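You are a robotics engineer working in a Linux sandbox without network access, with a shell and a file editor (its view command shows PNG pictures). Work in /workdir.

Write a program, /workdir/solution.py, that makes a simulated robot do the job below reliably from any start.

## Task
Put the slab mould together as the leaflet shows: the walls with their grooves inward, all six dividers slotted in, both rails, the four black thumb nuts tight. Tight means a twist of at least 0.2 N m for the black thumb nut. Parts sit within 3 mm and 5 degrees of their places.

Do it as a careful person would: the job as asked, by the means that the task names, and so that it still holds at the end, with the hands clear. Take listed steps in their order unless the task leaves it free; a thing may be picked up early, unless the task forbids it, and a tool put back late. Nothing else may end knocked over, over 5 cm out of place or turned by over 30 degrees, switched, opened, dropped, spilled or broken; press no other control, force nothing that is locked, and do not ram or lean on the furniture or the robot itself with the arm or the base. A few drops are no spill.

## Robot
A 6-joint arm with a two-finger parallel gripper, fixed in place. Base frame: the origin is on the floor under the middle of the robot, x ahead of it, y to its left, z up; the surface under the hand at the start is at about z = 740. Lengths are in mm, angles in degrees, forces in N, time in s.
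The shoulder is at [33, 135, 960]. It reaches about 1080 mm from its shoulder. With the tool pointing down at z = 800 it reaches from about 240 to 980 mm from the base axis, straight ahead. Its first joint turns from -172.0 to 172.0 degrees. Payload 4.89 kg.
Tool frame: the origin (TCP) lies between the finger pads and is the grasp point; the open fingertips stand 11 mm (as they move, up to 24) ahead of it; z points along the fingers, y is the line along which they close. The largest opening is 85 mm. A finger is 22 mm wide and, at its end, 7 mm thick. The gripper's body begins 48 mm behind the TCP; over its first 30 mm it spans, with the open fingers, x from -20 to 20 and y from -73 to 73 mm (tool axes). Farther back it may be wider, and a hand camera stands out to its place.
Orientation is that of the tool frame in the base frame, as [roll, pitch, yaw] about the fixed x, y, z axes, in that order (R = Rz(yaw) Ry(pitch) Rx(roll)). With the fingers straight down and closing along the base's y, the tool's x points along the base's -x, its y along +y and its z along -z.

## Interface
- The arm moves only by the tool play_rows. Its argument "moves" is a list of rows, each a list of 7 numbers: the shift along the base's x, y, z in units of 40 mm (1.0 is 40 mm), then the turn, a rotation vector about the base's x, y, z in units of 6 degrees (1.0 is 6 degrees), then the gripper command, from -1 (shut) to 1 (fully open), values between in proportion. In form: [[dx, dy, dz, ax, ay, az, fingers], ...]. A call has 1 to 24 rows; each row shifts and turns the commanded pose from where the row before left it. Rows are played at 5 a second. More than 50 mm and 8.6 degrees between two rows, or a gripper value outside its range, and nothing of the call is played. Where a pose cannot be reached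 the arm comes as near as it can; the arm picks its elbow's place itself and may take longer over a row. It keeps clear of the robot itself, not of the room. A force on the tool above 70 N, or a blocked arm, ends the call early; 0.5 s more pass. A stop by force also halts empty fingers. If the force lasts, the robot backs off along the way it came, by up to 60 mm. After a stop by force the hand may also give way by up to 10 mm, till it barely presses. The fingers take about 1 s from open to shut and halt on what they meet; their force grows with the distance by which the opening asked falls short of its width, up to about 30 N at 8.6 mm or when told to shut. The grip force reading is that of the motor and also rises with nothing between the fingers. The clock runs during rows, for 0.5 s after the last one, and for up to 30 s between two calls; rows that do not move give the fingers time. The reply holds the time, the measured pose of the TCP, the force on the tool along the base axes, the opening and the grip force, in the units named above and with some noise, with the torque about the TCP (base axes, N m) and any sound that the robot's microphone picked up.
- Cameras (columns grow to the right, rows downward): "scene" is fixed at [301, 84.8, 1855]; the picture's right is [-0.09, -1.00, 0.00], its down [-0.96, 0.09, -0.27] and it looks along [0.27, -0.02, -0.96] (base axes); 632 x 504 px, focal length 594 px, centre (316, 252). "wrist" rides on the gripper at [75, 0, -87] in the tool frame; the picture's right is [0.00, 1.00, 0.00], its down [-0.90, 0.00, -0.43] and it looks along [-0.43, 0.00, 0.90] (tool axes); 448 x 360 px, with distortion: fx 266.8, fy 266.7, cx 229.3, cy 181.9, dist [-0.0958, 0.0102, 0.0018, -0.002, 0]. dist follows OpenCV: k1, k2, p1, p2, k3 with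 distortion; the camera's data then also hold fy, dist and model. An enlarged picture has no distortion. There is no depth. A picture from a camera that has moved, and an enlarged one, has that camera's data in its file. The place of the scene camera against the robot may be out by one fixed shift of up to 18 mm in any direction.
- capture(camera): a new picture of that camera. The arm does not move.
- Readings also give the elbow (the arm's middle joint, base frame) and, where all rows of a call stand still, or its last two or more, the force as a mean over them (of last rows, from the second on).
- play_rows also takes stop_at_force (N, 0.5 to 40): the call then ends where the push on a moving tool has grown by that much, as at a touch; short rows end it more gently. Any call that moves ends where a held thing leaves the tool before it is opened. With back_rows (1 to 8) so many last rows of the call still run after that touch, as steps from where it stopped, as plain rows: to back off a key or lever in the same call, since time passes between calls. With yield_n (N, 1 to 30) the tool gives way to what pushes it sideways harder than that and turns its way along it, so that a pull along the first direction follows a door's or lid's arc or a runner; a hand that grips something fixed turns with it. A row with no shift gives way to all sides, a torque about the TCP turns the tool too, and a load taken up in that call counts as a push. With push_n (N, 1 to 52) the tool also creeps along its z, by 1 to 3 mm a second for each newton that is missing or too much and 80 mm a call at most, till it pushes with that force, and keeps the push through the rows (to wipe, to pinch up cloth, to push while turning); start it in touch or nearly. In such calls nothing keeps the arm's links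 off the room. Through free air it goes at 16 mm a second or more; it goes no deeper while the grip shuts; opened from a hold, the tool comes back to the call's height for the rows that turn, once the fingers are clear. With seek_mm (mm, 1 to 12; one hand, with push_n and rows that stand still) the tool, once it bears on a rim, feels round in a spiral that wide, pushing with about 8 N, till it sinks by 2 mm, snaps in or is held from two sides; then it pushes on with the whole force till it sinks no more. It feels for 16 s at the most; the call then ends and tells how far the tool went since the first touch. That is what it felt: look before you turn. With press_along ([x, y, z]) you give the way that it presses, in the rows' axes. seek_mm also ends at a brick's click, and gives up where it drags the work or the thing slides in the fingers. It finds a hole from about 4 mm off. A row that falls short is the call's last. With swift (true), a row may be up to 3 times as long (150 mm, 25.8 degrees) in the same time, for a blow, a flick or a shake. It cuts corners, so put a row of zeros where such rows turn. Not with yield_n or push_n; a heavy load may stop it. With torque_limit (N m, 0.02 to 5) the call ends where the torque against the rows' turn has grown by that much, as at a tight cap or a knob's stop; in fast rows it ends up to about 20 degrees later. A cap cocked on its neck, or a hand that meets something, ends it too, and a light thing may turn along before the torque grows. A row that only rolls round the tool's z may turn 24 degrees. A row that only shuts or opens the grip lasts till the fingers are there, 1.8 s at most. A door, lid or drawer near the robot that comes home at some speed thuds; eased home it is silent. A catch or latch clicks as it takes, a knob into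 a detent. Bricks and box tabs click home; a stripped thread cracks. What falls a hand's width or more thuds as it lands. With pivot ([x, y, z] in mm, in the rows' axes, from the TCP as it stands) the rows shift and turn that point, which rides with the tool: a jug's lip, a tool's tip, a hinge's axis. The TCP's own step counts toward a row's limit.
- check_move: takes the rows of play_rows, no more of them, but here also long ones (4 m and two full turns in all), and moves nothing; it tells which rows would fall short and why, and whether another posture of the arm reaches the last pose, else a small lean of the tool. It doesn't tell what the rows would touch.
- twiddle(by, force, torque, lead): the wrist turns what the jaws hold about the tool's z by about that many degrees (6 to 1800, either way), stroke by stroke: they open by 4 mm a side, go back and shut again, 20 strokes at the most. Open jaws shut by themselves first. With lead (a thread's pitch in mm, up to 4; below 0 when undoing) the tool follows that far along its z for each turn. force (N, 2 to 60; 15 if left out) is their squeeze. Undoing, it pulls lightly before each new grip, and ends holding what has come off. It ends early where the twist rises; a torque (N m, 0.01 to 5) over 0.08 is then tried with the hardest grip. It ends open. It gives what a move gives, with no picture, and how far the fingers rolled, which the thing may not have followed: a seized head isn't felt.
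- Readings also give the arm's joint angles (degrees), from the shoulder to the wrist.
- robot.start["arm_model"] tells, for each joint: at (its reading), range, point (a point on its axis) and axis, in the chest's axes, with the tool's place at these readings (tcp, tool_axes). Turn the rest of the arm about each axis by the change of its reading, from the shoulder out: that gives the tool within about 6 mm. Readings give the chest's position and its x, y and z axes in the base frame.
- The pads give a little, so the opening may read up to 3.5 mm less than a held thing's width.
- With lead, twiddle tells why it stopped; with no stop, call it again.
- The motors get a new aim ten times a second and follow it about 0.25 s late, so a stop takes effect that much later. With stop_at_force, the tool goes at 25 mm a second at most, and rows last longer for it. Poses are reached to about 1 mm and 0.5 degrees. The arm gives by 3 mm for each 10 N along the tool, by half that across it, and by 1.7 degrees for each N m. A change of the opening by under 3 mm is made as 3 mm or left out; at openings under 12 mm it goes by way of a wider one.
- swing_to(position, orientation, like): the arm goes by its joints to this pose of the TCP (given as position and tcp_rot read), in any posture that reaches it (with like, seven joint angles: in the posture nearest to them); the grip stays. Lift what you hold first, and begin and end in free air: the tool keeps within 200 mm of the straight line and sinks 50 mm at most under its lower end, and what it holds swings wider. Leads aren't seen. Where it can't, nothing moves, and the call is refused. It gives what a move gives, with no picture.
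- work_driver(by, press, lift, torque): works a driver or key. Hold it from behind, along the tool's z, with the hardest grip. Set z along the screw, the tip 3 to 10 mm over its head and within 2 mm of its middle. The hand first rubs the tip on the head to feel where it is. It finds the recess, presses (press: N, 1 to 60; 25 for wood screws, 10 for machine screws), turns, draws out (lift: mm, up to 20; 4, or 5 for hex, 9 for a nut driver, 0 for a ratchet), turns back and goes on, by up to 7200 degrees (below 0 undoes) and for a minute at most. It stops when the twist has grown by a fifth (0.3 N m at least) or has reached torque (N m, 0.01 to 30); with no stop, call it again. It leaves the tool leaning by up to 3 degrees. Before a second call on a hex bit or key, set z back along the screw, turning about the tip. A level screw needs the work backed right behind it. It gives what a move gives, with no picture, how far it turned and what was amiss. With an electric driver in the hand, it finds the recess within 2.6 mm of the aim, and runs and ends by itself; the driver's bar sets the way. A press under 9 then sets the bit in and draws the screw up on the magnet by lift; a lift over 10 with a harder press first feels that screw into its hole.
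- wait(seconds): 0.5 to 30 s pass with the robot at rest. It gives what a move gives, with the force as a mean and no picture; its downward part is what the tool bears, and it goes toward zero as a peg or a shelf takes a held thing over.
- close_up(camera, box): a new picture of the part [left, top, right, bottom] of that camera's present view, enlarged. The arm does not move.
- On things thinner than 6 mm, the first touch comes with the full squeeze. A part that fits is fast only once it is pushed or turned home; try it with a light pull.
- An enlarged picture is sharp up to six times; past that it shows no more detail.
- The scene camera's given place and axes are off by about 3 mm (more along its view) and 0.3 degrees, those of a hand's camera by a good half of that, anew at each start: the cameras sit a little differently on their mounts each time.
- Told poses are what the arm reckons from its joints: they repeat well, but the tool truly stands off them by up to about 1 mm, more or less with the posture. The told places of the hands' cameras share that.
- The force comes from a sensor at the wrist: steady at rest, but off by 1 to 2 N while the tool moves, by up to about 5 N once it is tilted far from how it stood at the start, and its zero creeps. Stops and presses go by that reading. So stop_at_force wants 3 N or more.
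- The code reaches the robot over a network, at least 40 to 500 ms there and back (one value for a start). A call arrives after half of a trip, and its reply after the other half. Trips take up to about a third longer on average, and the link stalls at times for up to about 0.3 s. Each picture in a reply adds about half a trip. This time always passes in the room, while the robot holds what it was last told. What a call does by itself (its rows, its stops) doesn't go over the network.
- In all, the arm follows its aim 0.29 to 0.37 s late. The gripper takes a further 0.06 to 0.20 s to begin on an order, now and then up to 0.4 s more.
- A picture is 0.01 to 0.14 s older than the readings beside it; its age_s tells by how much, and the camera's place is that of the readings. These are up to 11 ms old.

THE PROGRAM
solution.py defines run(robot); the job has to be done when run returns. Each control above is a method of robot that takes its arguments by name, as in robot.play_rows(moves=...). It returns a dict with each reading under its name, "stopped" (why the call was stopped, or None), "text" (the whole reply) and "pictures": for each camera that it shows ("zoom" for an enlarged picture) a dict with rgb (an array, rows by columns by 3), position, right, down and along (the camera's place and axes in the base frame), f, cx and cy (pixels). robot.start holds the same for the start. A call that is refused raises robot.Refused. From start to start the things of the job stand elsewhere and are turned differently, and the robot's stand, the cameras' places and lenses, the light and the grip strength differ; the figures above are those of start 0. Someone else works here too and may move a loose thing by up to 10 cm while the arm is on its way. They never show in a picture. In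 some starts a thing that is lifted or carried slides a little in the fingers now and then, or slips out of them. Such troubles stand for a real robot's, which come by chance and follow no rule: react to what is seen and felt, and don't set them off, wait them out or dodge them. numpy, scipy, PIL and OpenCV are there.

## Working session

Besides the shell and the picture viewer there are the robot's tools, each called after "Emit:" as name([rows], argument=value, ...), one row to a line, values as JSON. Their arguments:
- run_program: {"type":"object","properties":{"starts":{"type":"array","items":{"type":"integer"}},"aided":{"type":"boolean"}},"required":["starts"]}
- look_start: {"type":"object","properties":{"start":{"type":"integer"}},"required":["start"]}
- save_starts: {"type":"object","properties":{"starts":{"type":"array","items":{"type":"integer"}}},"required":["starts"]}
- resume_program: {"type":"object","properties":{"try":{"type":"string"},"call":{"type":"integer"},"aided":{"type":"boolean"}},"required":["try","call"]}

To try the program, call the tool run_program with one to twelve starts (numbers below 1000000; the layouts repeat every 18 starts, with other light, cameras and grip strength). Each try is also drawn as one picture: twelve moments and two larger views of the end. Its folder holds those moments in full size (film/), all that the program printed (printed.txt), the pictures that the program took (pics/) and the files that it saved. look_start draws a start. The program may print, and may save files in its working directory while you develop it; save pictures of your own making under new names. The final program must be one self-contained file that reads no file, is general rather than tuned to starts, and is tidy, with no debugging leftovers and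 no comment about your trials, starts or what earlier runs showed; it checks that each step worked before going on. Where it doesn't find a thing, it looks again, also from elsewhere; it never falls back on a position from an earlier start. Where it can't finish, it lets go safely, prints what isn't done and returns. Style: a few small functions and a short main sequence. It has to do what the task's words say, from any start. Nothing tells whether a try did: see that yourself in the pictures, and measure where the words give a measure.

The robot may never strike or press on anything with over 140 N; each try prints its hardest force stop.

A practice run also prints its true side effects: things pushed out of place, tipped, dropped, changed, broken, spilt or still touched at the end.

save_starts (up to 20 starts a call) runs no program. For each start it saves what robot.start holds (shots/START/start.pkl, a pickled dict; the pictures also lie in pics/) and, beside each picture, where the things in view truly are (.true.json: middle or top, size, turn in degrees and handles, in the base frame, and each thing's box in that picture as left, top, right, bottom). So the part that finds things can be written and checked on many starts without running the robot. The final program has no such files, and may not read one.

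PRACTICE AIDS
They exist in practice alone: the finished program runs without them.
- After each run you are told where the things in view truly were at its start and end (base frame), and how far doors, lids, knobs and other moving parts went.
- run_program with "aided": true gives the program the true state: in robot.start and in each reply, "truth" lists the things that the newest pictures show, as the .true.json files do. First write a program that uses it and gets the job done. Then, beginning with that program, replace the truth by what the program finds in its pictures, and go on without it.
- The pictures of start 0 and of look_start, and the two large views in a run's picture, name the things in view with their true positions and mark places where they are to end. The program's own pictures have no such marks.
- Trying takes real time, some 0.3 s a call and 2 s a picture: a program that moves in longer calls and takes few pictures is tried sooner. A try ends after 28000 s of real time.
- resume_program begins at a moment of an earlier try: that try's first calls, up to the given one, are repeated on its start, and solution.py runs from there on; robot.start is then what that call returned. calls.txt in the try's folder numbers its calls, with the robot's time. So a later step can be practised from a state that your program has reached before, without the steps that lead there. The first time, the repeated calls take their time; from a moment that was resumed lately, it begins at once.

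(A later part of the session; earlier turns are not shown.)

Emit:
run_program(starts=[153,164,165,166,168,170], aided=true)

```text
start 153: the program ran to its end; ended at 2341 s after 1102 calls; force stops 0; side effects: none; picture: runs/032_start153/film.png
truly, at the start (base frame, mm): slab mould base middle [537.0, -104.0, 784.0], turned -91.0 degrees; long wall middle [355.0, 279.0, 762.0], turned -127.0 degrees; end wall middle [674.0, -416.0, 762.0], turned -104.0 degrees; long divider middle [528.0, -404.0, 769.0], turned -108.0 degrees; clamp rail middle [620.0, 166.0, 756.0], turned -90.0 degrees; long wall middle [530.0, 225.0, 762.0], turned 103.0 degrees; end wall middle [830.0, -409.0, 762.0], turned -163.0 degrees; long divider middle [560.0, -415.0, 769.0], turned -108.0 degrees; clamp rail middle [674.0, 166.0, 756.0], turned -90.0 degrees; cross divider middle [399.0, -361.0, 769.0], turned -108.0 degrees; cross divider middle [431.0, -371.0, 769.0], turned -108.0 degrees; cross divider middle [464.0, -382.0, 769.0], turned -108.0 degrees; cross divider middle [496.0, -393.0, 769.0], turned -108.0 degrees; black thumb nut middle [863.0, 287.0, 748.0], turned -70.0 degrees; black thumb nut middle [627.0, 400.0, 748.0], turned -51.0 degrees; black thumb nut middle [790.0, 204.0, 748.0], turned 153.0 degrees
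truly, at the end (base frame, mm): slab mould base middle [537.0, -104.0, 784.0], turned -91.0 degrees; long wall middle [629.0, -107.0, 782.0], turned -91.0 degrees; end wall middle [535.0, -220.0, 782.0], turned -1.0 degrees; long divider middle [565.0, -105.0, 782.0], turned -91.0 degrees; clamp rail middle [540.0, 12.0, 809.0], turned 179.0 degrees; long wall middle [446.0, -102.0, 782.0], turned 89.0 degrees; end wall middle [541.0, 11.0, 782.0], turned -1.0 degrees; long divider middle [511.0, -103.0, 782.0], turned -91.0 degrees; clamp rail middle [535.0, -220.0, 809.0], turned -1.0 degrees; cross divider middle [540.0, -38.0, 782.0], turned -1.0 degrees; cross divider middle [538.0, -126.0, 782.0], turned -2.0 degrees; cross divider middle [539.0, -82.0, 782.0], turned -1.0 degrees; cross divider middle [537.0, -170.0, 782.0], turned -1.0 degrees; black thumb nut middle [863.0, 287.0, 748.0], turned -70.0 degrees; black thumb nut middle [627.0, 400.0, 748.0], turned -51.0 degrees; black thumb nut middle [790.0, 204.0, 748.0], turned 153.0 degrees
The mould is together and its nuts are tight.

start 164: the program ran to its end; ended at 2171 s after 1017 calls; force stops 0; side effects: none; picture: runs/032_start164/film.png
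truly, at the start (base frame, mm): slab mould base middle [439.0, -231.0, 784.0], turned -98.0 degrees; long wall middle [537.0, 133.0, 762.0], turned 85.0 degrees; end wall middle [834.0, -536.0, 762.0], turned 53.0 degrees; long divider middle [706.0, -603.0, 769.0], turned -97.0 degrees; clamp rail middle [668.0, 73.0, 756.0], turned -78.0 degrees; long wall middle [601.0, 96.0, 762.0], turned 89.0 degrees; end wall middle [679.0, -387.0, 762.0], turned -25.0 degrees; long divider middle [740.0, -607.0, 769.0], turned -97.0 degrees; clamp rail middle [721.0, 85.0, 756.0], turned -78.0 degrees; cross divider middle [571.0, -588.0, 769.0], turned -97.0 degrees; cross divider middle [605.0, -591.0, 769.0], turned -97.0 degrees; cross divider middle [638.0, -595.0, 769.0], turned -97.0 degrees; cross divider middle [672.0, -599.0, 769.0], turned -97.0 degrees; black thumb nut middle [944.0, 39.0, 748.0], turned 35.0 degrees; black thumb nut middle [652.0, -130.0, 748.0], turned 99.0 degrees; black thumb nut middle [752.0, -309.0, 748.0], turned -80.0 degrees
truly, at the end (base frame, mm): slab mould base middle [438.0, -231.0, 784.0], turned -98.0 degrees; long wall middle [529.0, -243.0, 782.0], turned -99.0 degrees; end wall middle [422.0, -345.0, 782.0], turned 172.0 degrees; long divider middle [413.0, -227.0, 782.0], turned -99.0 degrees; clamp rail middle [456.0, -116.0, 809.0], turned -8.0 degrees; long wall middle [348.0, -217.0, 782.0], turned 82.0 degrees; end wall middle [457.0, -115.0, 782.0], turned -8.0 degrees; long divider middle [466.0, -235.0, 782.0], turned -99.0 degrees; clamp rail middle [421.0, -345.0, 809.0], turned -8.0 degrees; cross divider middle [443.0, -209.0, 782.0], turned -8.0 degrees; cross divider middle [436.0, -252.0, 782.0], turned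 -8.0 degrees; cross divider middle [450.0, -166.0, 782.0], turned -8.0 degrees; cross divider middle [430.0, -296.0, 782.0], turned -8.0 degrees; black thumb nut middle [944.0, 39.0, 748.0], turned 35.0 degrees; black thumb nut middle [514.0, -359.0, 822.0], turned 49.0 degrees; black thumb nut middle [752.0, -309.0, 748.0], turned -80.0 degrees
The mould is together and its nuts are tight.

start 165: the program ran to its end; ended at 2554 s after 1165 calls; force stops 0; side effects: none; picture: runs/032_start165/film.png
truly, at the start (base frame, mm): slab mould base middle [480.0, -217.0, 784.0], turned 144.0 degrees; long wall middle [702.0, -23.0, 762.0], turned -170.0 degrees; end wall middle [668.0, -431.0, 762.0], turned -144.0 degrees; long divider middle [394.0, -534.0, 769.0], turned -134.0 degrees; clamp rail middle [933.0, -83.0, 756.0], turned -138.0 degrees; long wall middle [882.0, -39.0, 762.0], turned 44.0 degrees; end wall middle [607.0, -757.0, 762.0], turned 114.0 degrees; long divider middle [418.0, -557.0, 769.0], turned -134.0 degrees; clamp rail middle [969.0, -123.0, 756.0], turned -138.0 degrees; cross divider middle [296.0, -440.0, 769.0], turned -134.0 degrees; cross divider middle [320.0, -463.0, 769.0], turned -134.0 degrees; cross divider middle [345.0, -487.0, 769.0], turned -134.0 degrees; cross divider middle [369.0, -510.0, 769.0], turned -134.0 degrees; black thumb nut middle [877.0, -271.0, 748.0], turned -180.0 degrees; black thumb nut middle [810.0, -232.0, 748.0], turned -137.0 degrees; black thumb nut middle [954.0, -229.0, 748.0], turned 88.0 degrees
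truly, at the end (base frame, mm): slab mould base middle [480.0, -217.0, 784.0], turned 144.0 degrees; long wall middle [533.0, -143.0, 782.0], turned -36.0 degrees; end wall middle [574.0, -285.0, 782.0], turned -126.0 degrees; long divider middle [497.0, -195.0, 782.0], turned -36.0 degrees; clamp rail middle [574.0, -286.0, 809.0], turned -126.0 degrees; long wall middle [426.0, -291.0, 782.0], turned 144.0 degrees; end wall middle [386.0, -148.0, 782.0], turned 54.0 degrees; long divider middle [465.0, -239.0, 782.0], turned -36.0 degrees; clamp rail middle [386.0, -149.0, 809.0], turned 54.0 degrees; cross divider middle [498.0, -230.0, 782.0], turned -126.0 degrees; cross divider middle [462.0, -204.0, 782.0], turned -126.0 degrees; cross divider middle [533.0, -256.0, 782.0], turned -126.0 degrees; cross divider middle [427.0, -178.0, 782.0], turned -126.0 degrees; black thumb nut middle [877.0, -271.0, 748.0], turned -180.0 degrees; black thumb nut middle [607.0, -9.0, 751.0], turned 11.0 degrees; black thumb nut middle [954.0, -229.0, 748.0], turned 88.0 degrees
Stopped: a thumb nut is nowhere to be seen. Not in place: thumb nut.

start 166: the program ran to its end; ended at 2006 s after 1078 calls; force stops 0; side effects: none; picture: runs/032_start166/film.png
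truly, at the start (base frame, mm): slab mould base middle [578.0, -226.0, 784.0], turned -92.0 degrees; long wall middle [345.0, -136.0, 762.0], turned 62.0 degrees; end wall middle [435.0, -542.0, 762.0], turned -122.0 degrees; long divider middle [661.0, -527.0, 769.0], turned -91.0 degrees; clamp rail middle [587.0, 142.0, 756.0], turned -94.0 degrees; long wall middle [391.0, 137.0, 762.0], turned 170.0 degrees; end wall middle [851.0, -522.0, 762.0], turned 138.0 degrees; long divider middle [695.0, -527.0, 769.0], turned -91.0 degrees; clamp rail middle [641.0, 138.0, 756.0], turned -94.0 degrees; cross divider middle [525.0, -526.0, 769.0], turned -91.0 degrees; cross divider middle [559.0, -526.0, 769.0], turned -91.0 degrees; cross divider middle [593.0, -527.0, 769.0], turned -91.0 degrees; cross divider middle [627.0, -527.0, 769.0], turned -91.0 degrees; black thumb nut middle [820.0, 63.0, 748.0], turned -93.0 degrees; black thumb nut middle [608.0, 1.0, 748.0], turned -11.0 degrees; black thumb nut middle [701.0, 39.0, 748.0], turned -20.0 degrees
truly, at the end (base frame, mm): slab mould base middle [578.0, -226.0, 784.0], turned -92.0 degrees; long wall middle [486.0, -222.0, 782.0], turned 88.0 degrees; end wall middle [583.0, -110.0, 782.0], turned -2.0 degrees; long divider middle [605.0, -226.0, 782.0], turned 88.0 degrees; clamp rail middle [583.0, -110.0, 809.0], turned 177.0 degrees; long wall middle [669.0, -229.0, 782.0], turned -92.0 degrees; end wall middle [574.0, -342.0, 782.0], turned 178.0 degrees; long divider middle [551.0, -226.0, 782.0], turned -92.0 degrees; clamp rail middle [573.0, -341.0, 809.0], turned 178.0 degrees; cross divider middle [580.0, -160.0, 782.0], turned 0.0 degrees; cross divider middle [577.0, -248.0, 782.0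], turned 0.0 degrees; cross divider middle [579.0, -204.0, 782.0], turned 0.0 degrees; cross divider middle [576.0, -292.0, 782.0], turned 0.0 degrees; black thumb nut middle [732.0, 140.0, 748.0], turned -111.0 degrees; black thumb nut middle [666.0, -346.0, 822.0], turned -72.0 degrees; black thumb nut middle [701.0, 39.0, 748.0], turned -20.0 degrees
The mould is together and its nuts are tight.

start 168: the program ran to its end; ended at 1882 s after 1057 calls; force stops 2, the hardest at 70 N; side effects: slab end was dropped, not set down; slab side was dropped, not set down; picture: runs/032_start168/film.png
truly, at the start (base frame, mm): slab mould base middle [606.0, -152.0, 784.0], turned 93.0 degrees; long wall middle [316.0, 45.0, 762.0], turned -116.0 degrees; end wall middle [709.0, -439.0, 762.0], turned -88.0 degrees; long divider middle [611.0, -452.0, 769.0], turned -100.0 degrees; clamp rail middle [652.0, 134.0, 756.0], turned -72.0 degrees; long wall middle [550.0, 184.0, 762.0], turned 81.0 degrees; end wall middle [878.0, -484.0, 762.0], turned 153.0 degrees; long divider middle [644.0, -458.0, 769.0], turned -100.0 degrees; clamp rail middle [704.0, 150.0, 756.0], turned -72.0 degrees; cross divider middle [477.0, -428.0, 769.0], turned -100.0 degrees; cross divider middle [511.0, -434.0, 769.0], turned -100.0 degrees; cross divider middle [544.0, -440.0, 769.0], turned -100.0 degrees; cross divider middle [578.0, -446.0, 769.0], turned -100.0 degrees; black thumb nut middle [850.0, 200.0, 748.0], turned 1.0 degrees; black thumb nut middle [678.0, 305.0, 748.0], turned 95.0 degrees; black thumb nut middle [753.0, 289.0, 748.0], turned 130.0 degrees
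truly, at the end (base frame, mm): slab mould base middle [605.0, -152.0, 784.0], turned 93.0 degrees; long wall middle [514.0, -157.0, 782.0], turned 93.0 degrees; end wall middle [599.0, -36.0, 782.0], turned 3.0 degrees; long divider middle [578.0, -153.0, 782.0], turned 93.0 degrees; clamp rail middle [600.0, -36.0, 809.0], turned 3.0 degrees; long wall middle [697.0, -147.0, 782.0], turned -87.0 degrees; end wall middle [611.0, -268.0, 782.0], turned -177.0 degrees; long divider middle [632.0, -150.0, 782.0], turned -87.0 degrees; clamp rail middle [611.0, -268.0, 809.0], turned 2.0 degrees; cross divider middle [608.0, -218.0, 782.0], turned 3.0 degrees; cross divider middle [601.0, -85.0, 782.0], turned 2.0 degrees; cross divider middle [604.0, -130.0, 782.0], turned 3.0 degrees; cross divider middle [606.0, -174.0, 782.0], turned 3.0 degrees; black thumb nut middle [704.0, -264.0, 822.0], turned -61.0 degrees; black thumb nut middle [678.0, 305.0, 748.0], turned 95.0 degrees; black thumb nut middle [753.0, 289.0, 748.0], turned 130.0 degrees
The mould is together and its nuts are tight.

start 170: the program ran to its end; ended at 2725 s after 1314 calls; force stops 1, the hardest at 70 N; side effects: none; picture: runs/032_start170/film.png
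truly, at the start (base frame, mm): slab mould base middle [417.0, -188.0, 784.0], turned -6.0 degrees; long wall middle [357.0, 265.0, 762.0], turned 142.0 degrees; end wall middle [342.0, -477.0, 762.0], turned 136.0 degrees; long divider middle [639.0, -441.0, 769.0], turned -94.0 degrees; clamp rail middle [645.0, 121.0, 756.0], turned -89.0 degrees; long wall middle [507.0, 111.0, 762.0], turned 94.0 degrees; end wall middle [882.0, -374.0, 762.0], turned -3.0 degrees; long divider middle [673.0, -443.0, 769.0], turned -94.0 degrees; clamp rail middle [699.0, 122.0, 756.0], turned -89.0 degrees; cross divider middle [503.0, -432.0, 769.0], turned -94.0 degrees; cross divider middle [537.0, -434.0, 769.0], turned -94.0 degrees; cross divider middle [571.0, -436.0, 769.0], turned -94.0 degrees; cross divider middle [605.0, -439.0, 769.0], turned -94.0 degrees; black thumb nut middle [693.0, 426.0, 748.0], turned -128.0 degrees; black thumb nut middle [871.0, 209.0, 748.0], turned 171.0 degrees; black thumb nut middle [758.0, 169.0, 748.0], turned -71.0 degrees
truly, at the end (base frame, mm): slab mould base middle [417.0, -187.0, 784.0], turned -6.0 degrees; long wall middle [426.0, -97.0, 782.0], turned -6.0 degrees; end wall middle [301.0, -176.0, 782.0], turned 84.0 degrees; long divider middle [420.0, -161.0, 782.0], turned -6.0 degrees; clamp rail middle [532.0, -199.0, 809.0], turned 84.0 degrees; long wall middle [408.0, -278.0, 782.0], turned 174.0 degrees; end wall middle [532.0, -200.0, 782.0], turned -96.0 degrees; long divider middle [414.0, -215.0, 782.0], turned -6.0 degrees; clamp rail middle [302.0, -176.0, 809.0], turned -96.0 degrees; cross divider middle [395.0, -186.0, 782.0], turned -96.0 degrees; cross divider middle [438.0, -191.0, 782.0],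 turned -96.0 degrees; cross divider middle [351.0, -181.0, 782.0], turned -96.0 degrees; cross divider middle [482.0, -195.0, 782.0], turned -96.0 degrees; black thumb nut middle [693.0, 426.0, 748.0], turned -128.0 degrees; black thumb nut middle [871.0, 209.0, 748.0], turned 171.0 degrees; black thumb nut middle [761.0, 168.0, 748.0], turned -70.0 degrees
The mould is together and its nuts are tight.
```

```bash
cd /workdir; ls runs | tail -20; grep -E "HARD|SHORT|drag" runs/032_start*/log.txt | cut -c1-260 | head -80
```

```text
029_start146
030_start146
031_start144
031_start145
031_start146
031_start147
031_start149
031_start153
031_start155
031_start156
031_start157
031_start158
031_start159
031_start161
032_start153
032_start164
032_start165
032_start166
032_start168
032_start170
runs/032_start153/log.txt:  drag [449.  78. 742.] [-4. 40.  0.] [ -3.2  38.4 -11. ] [0.5, -2.9, 7.8] None
runs/032_start153/log.txt:  drag [432. 254. 742.] [-24.  32.   0.] [-21.5  31.8 -10.4] [1.7, -2.9, 7.7] None
runs/032_start164/log.txt:  drag [625.  92. 760.] [-28. -29.   0.] [-27.8 -29.2 -24.9] [0.9, 1.1, 1.6] None
runs/032_start164/log.txt:  drag [404. 122. 762.] [-23.  32.   0.] [-21.3  32.6 -10.2] [1.2, -2.1, 6.4] None
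runs/032_start164/log.txt:  drag [529.   4. 748.] [ 33. -22.   0.] [ 33.4 -21.5 -11.1] [-1.9, 2.0, 8.6] None
runs/032_start164/log.txt:  drag [529.  15. 747.] [-40.   3.   0.] [-38.3   2.2  -9.8] [2.8, 0.4, 7.3] None
runs/032_start165/log.txt:  drag [ 702. -209.  744.] [ 31. -25.   0.] [ 30.9 -24.3 -11.3] [-1.0, 1.3, 7.1] None
runs/032_start165/log.txt:  drag [ 842. -114.  750.] [-22.  33.   0.] [-21.7  31.5 -13.3] [2.9, -1.1, 5.5] None
runs/032_start166/log.txt:  drag [445.  91. 752.] [-60. -80.   0.] [-59.4 -79.5  -9.9] [2.3, 1.9, 7.1] None
runs/032_start166/log.txt:  drag [ 648. -394.  762.] [-98. -19.   0.] [-97.4 -18.9 -10.2] [1.5, 0.4, 6.5] None
runs/032_start166/log.txt:  drag [ 398. -434.  762.] [  8. -39.   0.] [  7.8 -39.1 -10. ] [-0.7, 1.6, 6.1] None
runs/032_start168/log.txt:  drag [551. 186. 763.] [16. 37.  0.] [ 16.   36.1 -11. ] [-0.4, -2.7, 7.3] None
runs/032_start168/log.txt:  drag [ 731. -461.  748.] [39.  7.  0.] [ 39.3   4.9 -11.3] [-2.8, -0.2, 6.6] None
runs/032_start168/log.txt:  HARD stopped in row 1: the force on the tool passed its limit at 70 N (the readings are from after the st [385.8, -9.8, 765.6] [-2.9, 1.8, -0.2]
runs/032_start170/log.txt:  drag [445. 247. 742.] [ 25. -31.   0.] [ 26.  -30.7 -11.5] [-1.5, 2.2, 5.4] None
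runs/032_start170/log.txt:  drag [671. 150. 751.] [-100.    5.    0.] [-100.5    5.8  -21.2] [2.1, -0.1, 6.0] None
runs/032_start170/log.txt:  HARD stopped in row 6: the force on the tool passed its limit at 70 N (the readings are from after the st [439.4, 324.4, 767.7] [-0.6, 0.2, 0.7]
runs/032_start170/log.txt:  drag [446. -16. 742.] [-37.  16.   0.] [-35.3  15.  -10.6] [1.1, 0.0, 4.8] None
runs/032_start170/log.txt:  drag [442.  90. 741.] [38. 13.  0.] [ 37.3  12.6 -10. ] [-2.8, -0.4, 6.3] None
```

```bash
cd /workdir; wc -l src/*.py; cat src/a_geom.py src/b_vision.py src/c_arm.py
```

```text
  176 src/a_geom.py
  214 src/b_vision.py
  188 src/c_arm.py
   84 src/d_survey.py
  113 src/d_tumbled.py
   10 src/dbg_drag.py
   16 src/dbg_draw.py
   53 src/dbg_drop.py
   78 src/dbg_inject.py
   17 src/dbg_log.py
    5 src/dbg_nonut.py
   20 src/dbg_nut.py
   18 src/dbg_reach.py
   16 src/dbg_rec1.py
   50 src/dbg_slide.py
   31 src/dbg_steps.py
   45 src/dbg_topple.py
   19 src/dbg_truth.py
  142 src/e_plan.py
  238 src/f_bench.py
  205 src/g_hand.py
  133 src/h_job.py
 1871 total
import itertools
from contextlib import suppress
from functools import cache
from typing import NamedTuple

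import cv2
import numpy as np
from scipy.optimize import least_squares
from scipy.spatial.transform import Rotation

TABLE = 740.0           # height of the bench
FLOOR = TABLE + 19.5    # height of the mould's floor
STUD_X, STUD_Y, STUD_TOP = 116.0, 93.5, 68.5


class Trouble(Exception):
    """A step went wrong in a way that calls for another look."""


class Stuck(Exception):
    """The job can't go on."""


# ---------------------------------------------------------------- poses

def pose(x=0.0, y=0.0, z=0.0, yaw=0.0, pitch=0.0, roll=0.0):
    T = np.eye(4)
    T[:3, :3] = Rotation.from_euler('xyz', [roll, pitch, yaw], degrees=True).as_matrix()
    T[:3, 3] = x, y, z
    return T


def twist(d):
    """The pose for a shift (mm) and a rotation vector (degrees), or a pose for each row of them."""
    T = np.tile(np.eye(4), d.shape[:-1] + (1, 1))
    T[..., :3, :3], T[..., :3, 3] = Rotation.from_rotvec(d[..., 3:], degrees=True).as_matrix(), d[..., :3]
    return T


def untwist(T):
    return np.r_[T[:3, 3], Rotation.from_matrix(T[:3, :3]).as_rotvec(degrees=True)]


def apply(T, points):
    return np.asarray(points, float) @ T[:3, :3].T + T[:3, 3]


def bearing_of(v):
    return np.degrees(np.arctan2(v[1], v[0]))


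def yaw_of(T):
    return bearing_of(T[:2, 0])


def level(T, z):
    return pose(*T[:2, 3], z, yaw_of(T))


def unit(v):
    return v / np.maximum(np.linalg.norm(v, axis=-1, keepdims=True), 1e-9)


def wrap(angle):
    return (angle + 180.0) % 360.0 - 180.0


def tilt_of(T):
    return np.degrees(np.arccos(np.clip(T[2, 2], -1, 1)))


def grid_over(box, step=np.inf):
    axes = [np.linspace(a, b, int((b - a) / step) + 2) for a, b in zip(*box)]
    return np.array(list(itertools.product(*axes)))


inv, norm = np.linalg.inv, np.linalg.norm


# ---------------------------------------------------------------- the parts

class Shape:
    """A kind of part. Its origin is the middle of its top, x its length, +y its grooved side.

    cuts are (x, width) of grooves `deep` into the +y side, or of slots from height slot[0] to slot[1].
    colour is (warmth, greenness, weight of brightness); rest is the height of its top as laid out.
    hold is where it is best gripped: how far off its middle, and how far down the fingertips reach.
    """

    def __init__(self, name, size, colour, rest, hold=None, cuts=(), deep=0.0, slot=None, holes=(), bevel=0.0):
        self.name, self.size, self.colour, self.rest = name, np.array(size, float), colour, rest
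        self.hold, self.cuts, self.deep, self.bevel = hold, cuts, deep, bevel
        a, b, h = size[0] / 2, size[1] / 2, size[2]
        ends = [-a] + [x + s * w / 2 for x, w in cuts for s in (-1, 1)] + [a]
        boxes = [[(x0, -b, -h), (x1, b, 0)] for x0, x1 in zip(ends[::2], ends[1::2])]
        if cuts:
            low, high = slot or (-h, 0)
            boxes.append([(-a, -b, low), (a, b - deep, high)])
        self.boxes, self.hull = np.array(boxes, float), np.array([[(-a, -b, -h), (a, b, 0)]])
        self.cores = self.boxes + np.array([[bevel] * 3, [-bevel] * 3])
        self.edges = np.vstack([box_edges(*core) for core in self.cores])
        marks = [ring(x, y, r, -1) for x, y, r in holes]
        if deep or (slot and slot[1] < 0):
            for x, w in cuts:
                for s in (-1, 1):
                    marks.append(line((x + s * w / 2, b - (deep or 2 * b) + 1, 0), (x + s * w / 2, b - 1, 0),
                                      (-s, 0, 0), 0.5))
        self.marks = np.vstack(marks) if marks else np.zeros((0, 9))
        spots = ([(b - k, 0) for k in (1.5, 2.5, 3.5)] if deep or not slot else
                 [(0, z) for z in np.linspace(2, 18, 5) * (1 if slot[1] == 0 else -1) - h * (slot[1] == 0)])
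        self.hollows = np.array([(x + dx, y, z) for x, _ in cuts for dx in (-1, 0, 1) for y, z in spots])


def line(p, q, outward=(0, 0, 0), step=2.0):
    """Rows of (point, tangent, outward direction) along a line."""
    p, q = np.array(p, float), np.array(q, float)
    n = int(np.clip(norm(q - p) / step, 5, 70))
    points = p + (np.arange(n)[:, None] + 1) / (n + 1) * (q - p)
    return np.hstack([points, np.tile(np.r_[unit(q - p), outward], (n, 1))])


def ring(x, y, r, sign):
    a = np.radians(np.arange(0, 360, 15 if sign < 0 else 5))
    c, s, o = np.cos(a), np.sin(a), np.zeros(len(a))
    return np.stack([x + r * c, y + r * s, o, -s, c, o, sign * c, sign * s, o], 1)


def box_edges(low, high):
    corners = list(itertools.product(*zip(low, high)))
    return np.vstack([line(p, q, step=2.0 if p[0] != q[0] or p[2] != q[2] else 0.7)
                      for p, q in itertools.combinations(corners, 2) if np.sum(np.not_equal(p, q)) == 1])


WOOD = (0.48, 0.08, 1.0)
BASE = Shape('base', (290, 230, 0.6), (-0.025, 0.045, 3.0), FLOOR)
LONG_WALL = Shape('long wall', (264, 24, 45), WOOD, TABLE + 45, (34, 29), [(-STUD_X, 17.2), (STUD_X, 17.2)],
                  deep=5, holes=[(-STUD_X, -2.5, 3.65), (STUD_X, -2.5, 3.65)])
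END_WALL = Shape('end wall', (166, 16, 45), WOOD, TABLE + 45, (0, 29), [(-27, 5.2), (27, 5.2)], deep=5, bevel=1.0)
LONG_DIVIDER = Shape('long divider', (223.4, 4, 44), (-0.55, 0.035, 1.0), TABLE + 51, (0, 21),
                     [(x, 6.5) for x in (-66, -22, 22, 66)], slot=(-44, -23), bevel=0.5)
CROSS_DIVIDER = Shape('cross divider', (155.6, 4, 44), (-0.01, -0.01, 3.0), TABLE + 51, (0, 21),
                      [(-27, 5), (27, 5)], slot=(-21, 0), bevel=0.5)
RAIL = Shape('rail', (212, 20, 9), (0.68, 0.01, 0.0), TABLE + 21, (10, 7.5),
             holes=[(-STUD_Y, 0, 3.85), (STUD_Y, 0, 3.85)], bevel=0.4)
NUT = Shape('thumb nut', (25, 25, 16), (-0.02, -0.01, -2.0), TABLE + 16, (0, 14))
LEAFLET = Shape('leaflet', (420, 20, 0.6), (0.0, 0.0, 3.0), TABLE)
SEAM = Shape('foot of the side wall', (640, 14, 0.6), (0.0, 0.0, -10.0), TABLE)
RIM = Shape('long wall in its place', LONG_WALL.size, WOOD, FLOOR + 45)
WALLS, DIVIDERS = (LONG_WALL, END_WALL), (LONG_DIVIDER, CROSS_DIVIDER)
CORNERS = [(sx * STUD_X, sy * STUD_Y) for sx, sy in ((1, 1), (-1, -1), (1, -1), (-1, 1))]
BASE_BOXES = np.array([[(-145, -115, -20), (145, 115, 0)]] +
                      [[(x - 3, y - 3, 0), (x + 3, y + 3, STUD_TOP)] for x, y in CORNERS])
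CELL_BOXES = np.array([[(-STUD_X, -STUD_Y, 0), (STUD_X, STUD_Y, 45)]])

# A leaflet's frame: the middle of its foot, with y to the back. It leans back, here as a flight of steps.
BOARD_BOXES = np.array([[(-213, 10 * k - 3, 0), (213, 150, 19 * (k + 1))] for k in range(14)])
FRONT_BOXES = np.array([[(-2000, -2000, 0), (2000, -560, 50)]])  # where the bench ends
BENCH = np.array([[(-2000, -2000, -50), (2000, 2000, 0)]]), pose(z=TABLE)

# The stretch of rack or rest under each part that is laid out on one.
STAND_BOXES = {shape: np.array([[(-x, -y, 0), (x, y, z)]]) for shape, x, y, z in
               ((LONG_DIVIDER, 55, 20, 20), (CROSS_DIVIDER, 55, 20, 20), (RAIL, 65, 30, 12))}

# The room's frame: the bench's far left corner. The walls, room for switches on them, and the next workplace's leaflet.
ROOM_BOXES = np.array([[(0, 0, 0), (2000, 500, 900)], [(-500, -2000, 0), (0, 500, 900)], [(0, -2000, 290), (16, 0, 900)],
                       *(BOARD_BOXES + (1228, -190, 0))])
WORK_BOXES = np.array([[(x, y - 95, 0), (x + 100, y, 0)] for x in range(10, 1100, 100) for y in range(-30, -700, -95)])

# The leaflet's steps: the part, its seats on the base, what it slots into, and how far down it slides.
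STEPS = [(LONG_WALL, [pose(0, -91, 45), pose(0, 91, 45, 180)], None, STUD_TOP),
         (END_WALL, [pose(s * STUD_X, 0, 45, s * 90) for s in (-1, 1)], LONG_WALL, 45.0),
         (LONG_DIVIDER, [pose(0, y, 44) for y in (-27, 27)], END_WALL, 45.0),
         (CROSS_DIVIDER, [pose(x, 0, 44, 90) for x in (-22, 22, -66, 66)], LONG_DIVIDER, 45.0),
         (RAIL, [pose(s * STUD_X, 0, 54, 90) for s in (-1, 1)], None, STUD_TOP - 45),
         (NUT, [pose(x, y, 70) for x, y in CORNERS], None, STUD_TOP - 54)]
SEATS = [(shape, seat, mate, slide) for shape, seats, mate, slide in STEPS for seat in seats]


# ---------------------------------------------------------------- pictures

def tones(rgb):
    """Brightness, warmth and greenness on a log scale, which leaves the last two alone under shade."""
    r, g, b = np.moveaxis(np.log(rgb + 4.0), -1, 0)
    return np.stack([(r + g + b) / 3, r - b, g - (r + b) / 2], -1)


def grey_of(views):
    """The tones of the grey bench, which is most of what is light and smooth in wide pictures."""
    t = tones(cv2.blur(np.vstack([view.rgb for view in views]), (5, 5)))
    rough = cv2.morphologyEx(t[..., 0], cv2.MORPH_GRADIENT, np.ones((15, 15)))
    return np.median(t[(rough < np.median(rough)) & (t[..., 0] > np.median(t[..., 0]) - 0.4)], 0)


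def likeness(shape, t):
    """How much tones (taken against grey) look like that part; only differences of this matter."""
    warm, green, weight = shape.colour
    return weight * t[..., 0] - np.hypot((t[..., 1] - warm) / 0.2, (t[..., 2] - green) / 0.035)


class View:
    """A picture with its camera; `fix` corrects the told place of that camera."""

    def __init__(self, picture, grey, fix):
        self.rgb, self.grey, self.fix = picture['rgb'].astype(np.float32), grey, fix
        self.told = pose(*picture['position'])
        axes = np.column_stack([picture[k] for k in ('right', 'down', 'along')])
        self.told[:3, :3] = Rotation.from_matrix(axes).as_matrix()
        self.f, self.centre = picture['f'], np.array([picture['cx'], picture['cy']]) - 0.5
        self.size = np.array(self.rgb.shape[1::-1])

    @property
    def pose(self):
        return self.told @ self.fix

    @property
    def horizon(self):
        """The first row that the fingers can reach into."""
        return max(int(self.centre[1] + 0.12 * self.f), 0)

    def project(self, points):
        p = apply(inv(self.pose), points)
        return p[..., :2] / np.maximum(p[..., 2:], 1.0) * self.f + self.centre

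    def inside(self, uv, margin=0.0):
        return ((uv >= margin) & (uv <= self.size - 1 - margin)).all(-1)

    def sample(self, uv, image=None):
        uv = uv.astype(np.float32)
        return cv2.remap(self.rgb if image is None else image, uv[..., 0], uv[..., 1], cv2.INTER_LINEAR,
                         borderMode=cv2.BORDER_REPLICATE)


def reach_of_rays(boxes, T, eye, points, grow=0.0):
    """Where each ray from the eye through a point first meets the boxes: 1 is at the point, inf a miss."""
    back = inv(T)
    origin = apply(back, eye)
    step = apply(back, points) - origin
    step[abs(step) < 1e-9] = 1e-9
    low = (boxes[:, None, 0] - grow - origin) / step
    high = (boxes[:, None, 1] + grow - origin) / step
    enter, leave = np.minimum(low, high).max(-1), np.maximum(low, high).min(-1)
    return np.where((enter < leave) & (leave > 0), enter, np.inf).min(0)


def outline(shape, eye):
    """Rows of (point, tangent, outward) along the edges of a part that show from the eye, all in its frame."""
    if shape is NUT:
        rim = ring(0, 0, shape.size[0] / 2 + 0.3, 1)
        rim[:, 2] = np.where(((eye - rim[:, :3]) * rim[:, 6:]).sum(1) > 0, -10.3, -0.8)
        return rim
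    points, tangents = shape.edges[:, :3], shape.edges[:, 3:6]
    across = unit(np.cross(tangents, points - eye))
    found = [shape.marks] if eye[2] > 0 else []
    for out in (across, -across):
        clear = [np.isinf(reach_of_rays(shape.cores, np.eye(4), eye, points + d * out))
                 for d in (0.05, shape.bevel + 1.0, -0.05)]
        found.append(np.hstack([points + shape.bevel * out, tangents, out])[clear[0] & clear[1] & ~clear[2]])
    return np.vstack(found)


def showing(pieces, T, eye, blockers):
    """For each (shape, place) of a group at T: the shape and its unhidden outline in the group's frame."""
    for shape, place in pieces:
        rows = outline(shape, apply(inv(T @ place), eye))
        rows = np.hstack([apply(place, rows[:, :3]), rows[:, 3:6] @ place[:3, :3].T, rows[:, 6:] @ place[:3, :3].T])
        others = [(s.boxes, T @ p) for s, p in pieces if p is not place and s is not BASE]
        for boxes, where in list(blockers) + others:
            rows = rows[reach_of_rays(boxes, where, eye, apply(T, rows[:, :3]), 1.0) > 1.0]
        yield shape, rows


def alone(shape):
    return [(shape, np.eye(4))]


class Traces:
    """Colour profiles across the expected outline of a part in one view, and how edge-like each spot is."""

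    def __init__(self, shape, rows, T, view, span):
        self.view, self.points, self.slack = view, rows[:, :3], 0.5 * (shape is NUT)
        self.uv = view.project(apply(T, self.points))
        along, out = (view.project(apply(T, self.points + 0.1 * rows[:, k:k + 3])) - self.uv for k in (3, 6))
        along = unit(along)
        self.normal = unit(out - along * (out * along).sum(1, keepdims=True))
        self.mm = apply(inv(view.pose) @ T, self.points)[:, 2] / view.f
        self.half = int(np.clip(span / np.median(self.mm), 3, 200)) + 6
        grid = self.uv[:, None] + np.arange(-self.half, self.half + 1)[:, None] * self.normal[:, None]
        self.rgb = np.mean([view.sample(grid + k * along[:, None]) for k in (-2, -1, 0, 1, 2)], 0)
        like = likeness(shape, tones(self.rgb) - view.grey).astype(np.float32)
        step = cv2.filter2D(like, -1, np.float32([[1, 2, 1, 0, -1, -2, -1]]) / 4, borderType=cv2.BORDER_REPLICATE)
        self.step = np.maximum(step, 0) * view.inside(grid, 2)

    def offsets(self, T):
        """How far (px) the outline would lie outward of the traces' middles with the part at T."""
        return ((self.view.project(apply(T, self.points)) - self.uv) * self.normal).sum(1)

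    def slopes(self, T):
        return (np.stack([self.offsets(T @ nudge) for nudge in NUDGES], 1) - self.offsets(T)[:, None]) / 0.05

    def pick(self, T, span):
        """The best edge within span (mm) of the outline at T: its offset (px) and its weight."""
        k, rows = np.arange(2 * self.half + 1), np.arange(len(self.uv))[:, None]
        away = (k - self.half - self.offsets(T)[:, None]) / np.maximum(span / self.mm, 1.5)[:, None]
        peaks = self.step >= cv2.dilate(self.step, np.ones((1, 3)))
        merit = np.minimum(self.step, 2.0) * peaks * np.exp(-0.5 * away ** 2) * (abs(away) < 2)
        best = 5 + merit[:, 5:-5].argmax(1)[:, None]
        near = self.rgb[rows, best + np.arange(-4, 5)]
        contrast = unit(near[:, 1:3].mean(1) - near[:, -3:-1].mean(1))
        fall = np.maximum(-np.diff((near * contrast[:, None]).sum(-1)), 0) * [0.3, 0.8, 1, 1, 1, 1, 0.8, 0.3]
        fine = (fall ** 2 * np.arange(-3.5, 4)).sum(1) / ((fall ** 2).sum(1) + 1e-6)
        strength = self.step[rows, best][:, 0] * (merit[rows, best][:, 0] > 0)
        return best[:, 0] - self.half + fine, np.clip((strength - 0.25) / 0.5, 0, 1)


NUDGES = [twist(0.05 * d) for d in np.eye(6)]


def traces_of(pieces, T, views, blockers, span):
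    """The views are all taken from one place."""
    traces = []
    for shape, rows in showing(pieces, T, views[0].pose[:3, 3], blockers) if views else ():
        for view in views:
            seen = rows[view.inside(view.project(apply(T, rows[:, :3])), 4)]
            if len(seen):
                traces.append(Traces(shape, seen, T, view, span))
    return traces


def lattice(*ranges):
    return np.array(list(itertools.product(*[np.linspace(-r, r, 15) if r else [0.0] for r in ranges])))


def search(pieces, T, views, blockers, steps):
    """The pose, one of those twists away from T, whose outline lies best on edges."""
    ranges = abs(steps).max(0)
    lever = np.radians(ranges[3:].max()) * pieces[0][0].size[0] / 2
    traces = traces_of(pieces, T, views, blockers, ranges[:3].max() + lever)
    score = -0.01 * norm(steps / np.maximum(ranges, 1e-9), axis=1) * (1 + sum(len(t.points) for t in traces))
    for t in traces:
        blur = max(0.7, ranges[:3].max() / 14 / np.median(t.mm))
        wide = cv2.dilate(np.minimum(t.step, 1.5), np.ones((1, 2 * int(blur) + 1)))
        wide = cv2.GaussianBlur(wide, (2 * int(2 * blur) + 1, 1), blur)
        at = np.clip(np.rint(steps @ t.slopes(T).T).astype(int) + t.half, 0, 2 * t.half)
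        score = score + wide[np.arange(len(wide)), at].sum(1)
    return T @ twist(steps[score.argmax()])


def fit(pieces, T, views, blockers, sigma):
    """Settles T on the edges, held to where it began by sigma. Gives the pose and the share of edge found."""
    prior, sigma, share = T, np.array(sigma, float), 0.0
    for spans in ((1.5, 1.0, 0.6), (0.5, 0.35, 0.25)):
        traces = traces_of(pieces, T, views, blockers, 2 * spans[0])
        for span in spans if traces else ():
            H = np.diag(1 / sigma ** 2)
            g = -H @ untwist(inv(prior) @ T)
            hits = []
            for t in traces:
                at, weight = t.pick(T, span + t.slack)
                miss, J = at - t.offsets(T), t.slopes(T)
                scale = np.maximum((span + 2 * t.slack) / t.mm, 0.6)
                w = weight / (1 + (miss / scale) ** 2) ** 2 / np.maximum(0.25 / t.mm, 1.0) ** 2
                H, g = H + J.T @ (J * w[:, None]), g + J.T @ (w * miss)
                hits.append((weight > 0.3) & (abs(miss) < np.maximum((0.4 + t.slack) / t.mm, 1.0)))
            T, share = T @ twist(np.linalg.solve(H, g)), np.concatenate(hits).mean()
    return T, share


def find(pieces, T, views, blockers, reach, sigma):
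    """Finds a group that lies level within reach (mm) of T. Gives its pose and the share of edge found."""
    turn = 0.0 if pieces[0][0] is NUT else 50.0 / pieces[0][0].size[0]
    for r in (reach, reach / 4) if reach > 4 else (reach,):
        T = search(pieces, T, views, blockers, lattice(r, r, 0, 0, 0, r * turn * 2))
    return fit(pieces, T, views, blockers, sigma)


def find_slid(shape, T, tcp, views, blockers):
    """Finds a part that was gripped at T. When it slides between the pads it sinks, and tips toward its heavy end."""
    off = 0.0 if shape is NUT else apply(inv(T), tcp)[0]
    tip = -off / (off ** 2 + 28 ** 2)
    way = np.array([tip * shape.hold[1] / 2, 0, -1, 0, np.degrees(tip), 0])
    for low, high in ((0, 13), (-2, 2)):
        T = search(alone(shape), T, views, blockers, np.linspace(low, high, 21)[:, None] * way)
    return fit(alone(shape), T, views, blockers, (0.7, 0.3, 1, 0.02, 0.01 + abs(off) / 25, 0.003 if shape is NUT else 0.3))


def filled(shape, T, views):
    """How much like the part itself its cuts look. Of two ways round, the right one gives less."""
    points = apply(T, shape.hollows)
    seen = [view.sample(uv[None])[0, view.inside(uv, 2)] for view in views for uv in [view.project(points)]]
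    return likeness(shape, tones(np.vstack(seen)) - views[0].grey).mean()


# ---------------------------------------------------------------- arm and hand camera

def downward(x, y, z, yaw):
    """The tool pointing down, with its x (the camera's side) toward yaw."""
    return pose(x, y, z, yaw, 0, 180)


def raised(T, dz):
    return pose(z=dz) @ T


def tip_of(opening):
    """How far the fingertips stand ahead of the TCP."""
    return 24.3 - 57.0 * (1 - np.sqrt(1 - ((opening / 2 - 5) / 57.0) ** 2))


def hand_boxes(opening):
    """The fingers and the hand's body as boxes in the tool's frame; the last one is the camera."""
    y, z = opening / 2, tip_of(opening)
    finger = np.array([[(-11, y, z - 15), (11, y + 8, z)], [(-12, y, z - 40), (12, y + 14, z - 15)],
                       [(-20, y - 2, z - 52), (20, y + 30, z - 34)], [(-20, y - 2, -80), (20, 73, z - 48)]])
    body = [[(-20, -40, -80), (20, 40, -48)], [(-68, -45, -160), (45, 45, -68)], [(45, -18, -125), (98, 18, -66)]]
    return np.vstack([finger, np.sort(finger * [1, -1, 1], axis=1), body])


class Arm:
    def __init__(self, robot):
        self.robot, self.opening, self.bias = robot, 85.0, np.zeros(3)
        self.read(robot.start)
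        self.lens = robot.start['pictures']['wrist']
        self.grey, self.fix = np.zeros(3), np.eye(4)
        self.mount = inv(self.pose) @ View(self.lens, self.grey, self.fix).told
        self.foot = np.add(robot.start['arm_model']['point'][0], robot.start['chest position'])

    def ask(self, control, **arguments):
        try:
            return getattr(self.robot, control)(**arguments)
        except self.robot.Refused as refusal:
            raise Trouble(str(refusal)) from None

    def read(self, reply):
        self.state, self.pose = reply, pose(*(reply['position'] + self.bias), *reply['tcp_rot'][::-1])
        return not reply['stopped']

    def joints(self, T):
        """For the tool at T: the first and last joint's angle, the wrist's middle and the forearm's end."""
        wrist = apply(T, (0, 0, -242))
        x, y = (wrist - self.foot)[:2]
        first = np.arctan2(y, x) - np.arcsin(min(134.0 / np.hypot(x, y), 1.0))
        side = np.array([-np.sin(first), np.cos(first), 0.0])
        out = unit(np.cross(T[:3, 2], side))
        last = np.arctan2(out @ T[:3, 1], -out @ T[:3, 0])
        return np.degrees(first), np.degrees(last), wrist, wrist - 100 * out - 134 * side

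    def wrist(self, T):
        """Points along the middle of the wrist's three housings."""
        _, _, wrist, forearm = self.joints(T)
        return np.vstack([np.linspace(apply(T, (0, 0, -150)), apply(T, (0, 0, -260)), 4), np.linspace(wrist, forearm, 5)])

    def reaches(self, T):
        _, last, _, forearm = self.joints(T)
        return abs(last) < 168 and 130 < norm(forearm - self.foot) < 809

    def clears(self, poses):
        """Whether the robot's own body lets the arm come by way of these poses to the last of them."""
        rows = [self.row(start, end).tolist() for start, end in zip([self.pose] + poses, poses)]
        return '%d (row' % len(rows) not in self.ask('check_move', moves=rows)['text']

    def row(self, start, end):
        turn = Rotation.from_matrix(end[:3, :3] @ start[:3, :3].T).as_rotvec(degrees=True)
        return np.r_[(end[:3, 3] - start[:3, 3]) / 40, turn / 6, self.opening / 42.5 - 1]

    def rows(self, poses, step=35.0, turn=8.0):
        rows = []
        for start, end in zip([self.pose] + poses, poses):
            whole = self.row(start, end)
            n = int(np.ceil(max(norm(whole[:3]) * 40 / step, norm(whole[3:6]) * 6 / turn, 0.5)))
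            rows += [np.r_[whole[:6] / n, whole[6]].tolist()] * n
        return rows

    def still(self, count):
        return [self.row(np.eye(4), np.eye(4)).tolist()] * count

    def play(self, rows, **options):
        """Plays the rows; says whether all of them ran. Only the touch that was asked for may end them early."""
        for k in range(0, len(rows), 24):
            if not self.read(self.ask('play_rows', moves=rows[k:k + 24], **options)):
                if 'left the tool' in self.state['stopped'] or not options:
                    raise Trouble(self.state['stopped'].split(';')[0])
                return False
        return True

    def move(self, *poses, step=35.0, rest=2, **options):
        return self.play(self.rows(list(poses), step) + self.still(rest), **options)

    def feel(self, goal, step=3.0, force=5.0):
        """Goes slowly toward the goal until it touches something; says whether it came all the way."""
        return self.move(goal, step=step, rest=0, stop_at_force=force)

    @property
    def lowest(self):
        """The height of the lowest fingertip."""
        return apply(self.pose, [(x, 0, tip_of(self.state['grip_width'])) for x in (-11, 11)])[:, 2].min()

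    def between(self, start, end):
        """Poses from start to end that turn the hand the way round that its last joint allows."""
        spins = [first + 180 - last for first, last, *_ in map(self.joints, (start, end))]
        tilts = [untwist(T @ inv(downward(0, 0, 0, spin)))[3:] for T, spin in zip((start, end), spins)]
        count, poses = int(max(abs(spins[1] - spins[0]) / 45, norm((end - start)[:2, 3]) / 200)) + 1, []
        for k in np.arange(1, count + 1) / count:
            place, tilt, spin = (a + k * (b - a) for a, b in ((start[:3, 3], end[:3, 3]), tilts, spins))
            poses.append(twist(np.r_[place, tilt]) @ downward(0, 0, 0, spin))
        return poses

    def settle(self, goal):
        """Comes to the goal finely. Tiny steps aren't followed, so an axis that is off swings out and back."""
        for k in range(9):
            self.locate()
            miss = self.row(self.pose, goal)[:6]
            off = abs(miss * [40, 40, 40, 6, 6, 6]) > (0.24, 0.24, 0.8, 0.2, 0.2, 0.08)
            if not off.any() or k == 8:
                print('  settle', (miss * [40, 40, 40, 6, 6, 6]).round(2), k)  # dbg
                return
            swing, fingers = off * [0.07, 0.07, 0.07, 0.2, 0.2, 0.25], self.still(1)[0][6]
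            out = swing + off * miss * (0.6 if k else 1.0)
            self.play([[*out, fingers], *self.still(1), [*-swing, fingers], *self.still(2)])

    def agree(self, pairs):
        """Makes readings and pictures tell the same tool pose, from pairs (pose read, camera's told pose)."""
        A = np.vstack([np.hstack([T[:3, :3], np.eye(3)[:, :2]]) for T, _ in pairs])
        v = np.linalg.lstsq(A, np.concatenate([(told - T)[:3, 3] for T, told in pairs]), rcond=None)[0]
        self.mount[:3, :3] = Rotation.from_matrix([(inv(T) @ told)[:3, :3] for T, told in pairs]).mean().as_matrix()
        self.mount[:3, 3], self.bias = v[:3], self.bias + [*v[3:], 0]

    def grip(self, opening):
        self.opening = opening
        self.play(self.still(6))
        return self.state['grip_width']

    @property
    def camera(self):
        return self.pose @ self.mount @ self.fix

    def pixels(self, points):
        """Where points lie in the hand camera's own, distorted picture."""
        p = apply(inv(self.camera), points)
        xy = np.clip(p[:, :2] / np.maximum(p[:, 2:], 1.0), -1.5, 1.5)
        k1, k2 = self.lens.get('dist', (0, 0))[:2]
        r = (xy ** 2).sum(1, keepdims=True)
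        return xy * (1 + k1 * r + k2 * r * r) * self.lens['f'] + [self.lens['cx'], self.lens['cy']]

    def picture(self, box=None):
        box = [0, 0, *self.lens['rgb'].shape[1::-1]] if box is None else [int(v) for v in box]
        view = View(self.ask('close_up', camera='wrist', box=box)['pictures']['zoom'], self.grey, self.fix)
        self.pose = view.told @ inv(self.mount)
        return view

    def locate(self):
        """A picture tells the hand's pose more finely than a move's readings do."""
        self.picture([200, 160, 250, 200])

    def glance(self):
        """A wide picture, without the part that the fingers reach into."""
        view = self.picture()
        view.size[1], view.rgb = view.horizon, view.rgb[:view.horizon]
        return view

    def look(self, pieces, T, blockers, zoom=2.5, margin=12):
        """Enlarged pictures that between them cover what shows of a group of parts at T."""
        points = np.vstack([rows[:, :3] for _, rows in showing(pieces, T, self.camera[:3, 3], blockers)])
        size = np.array(self.lens['rgb'].shape[1::-1])
        uv, tile, views = self.pixels(apply(T, points)), size / zoom, []
        uv = uv[((uv > 2) & (uv < size - 2)).all(1)]
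        if not len(uv):
            return views
        low, high = np.maximum(uv.min(0) - margin, 0), np.minimum(uv.max(0) + margin, size)
        counts = np.ceil((high - low) / tile).astype(int)
        for cell in itertools.product(*map(range, counts)):
            middle = low + (np.array(cell) + 0.5) * (high - low) / counts
            corner = np.clip(middle - tile / 2, 0, size - tile)
            if (abs(uv - middle) < (high - low) / counts / 2).all(1).sum() >= 8:
                views.append(self.picture(np.r_[corner, corner + tile]))
        return views

    def fingers(self):
        return [(hand_boxes(self.state['grip_width'])[:-2], self.pose)]
```

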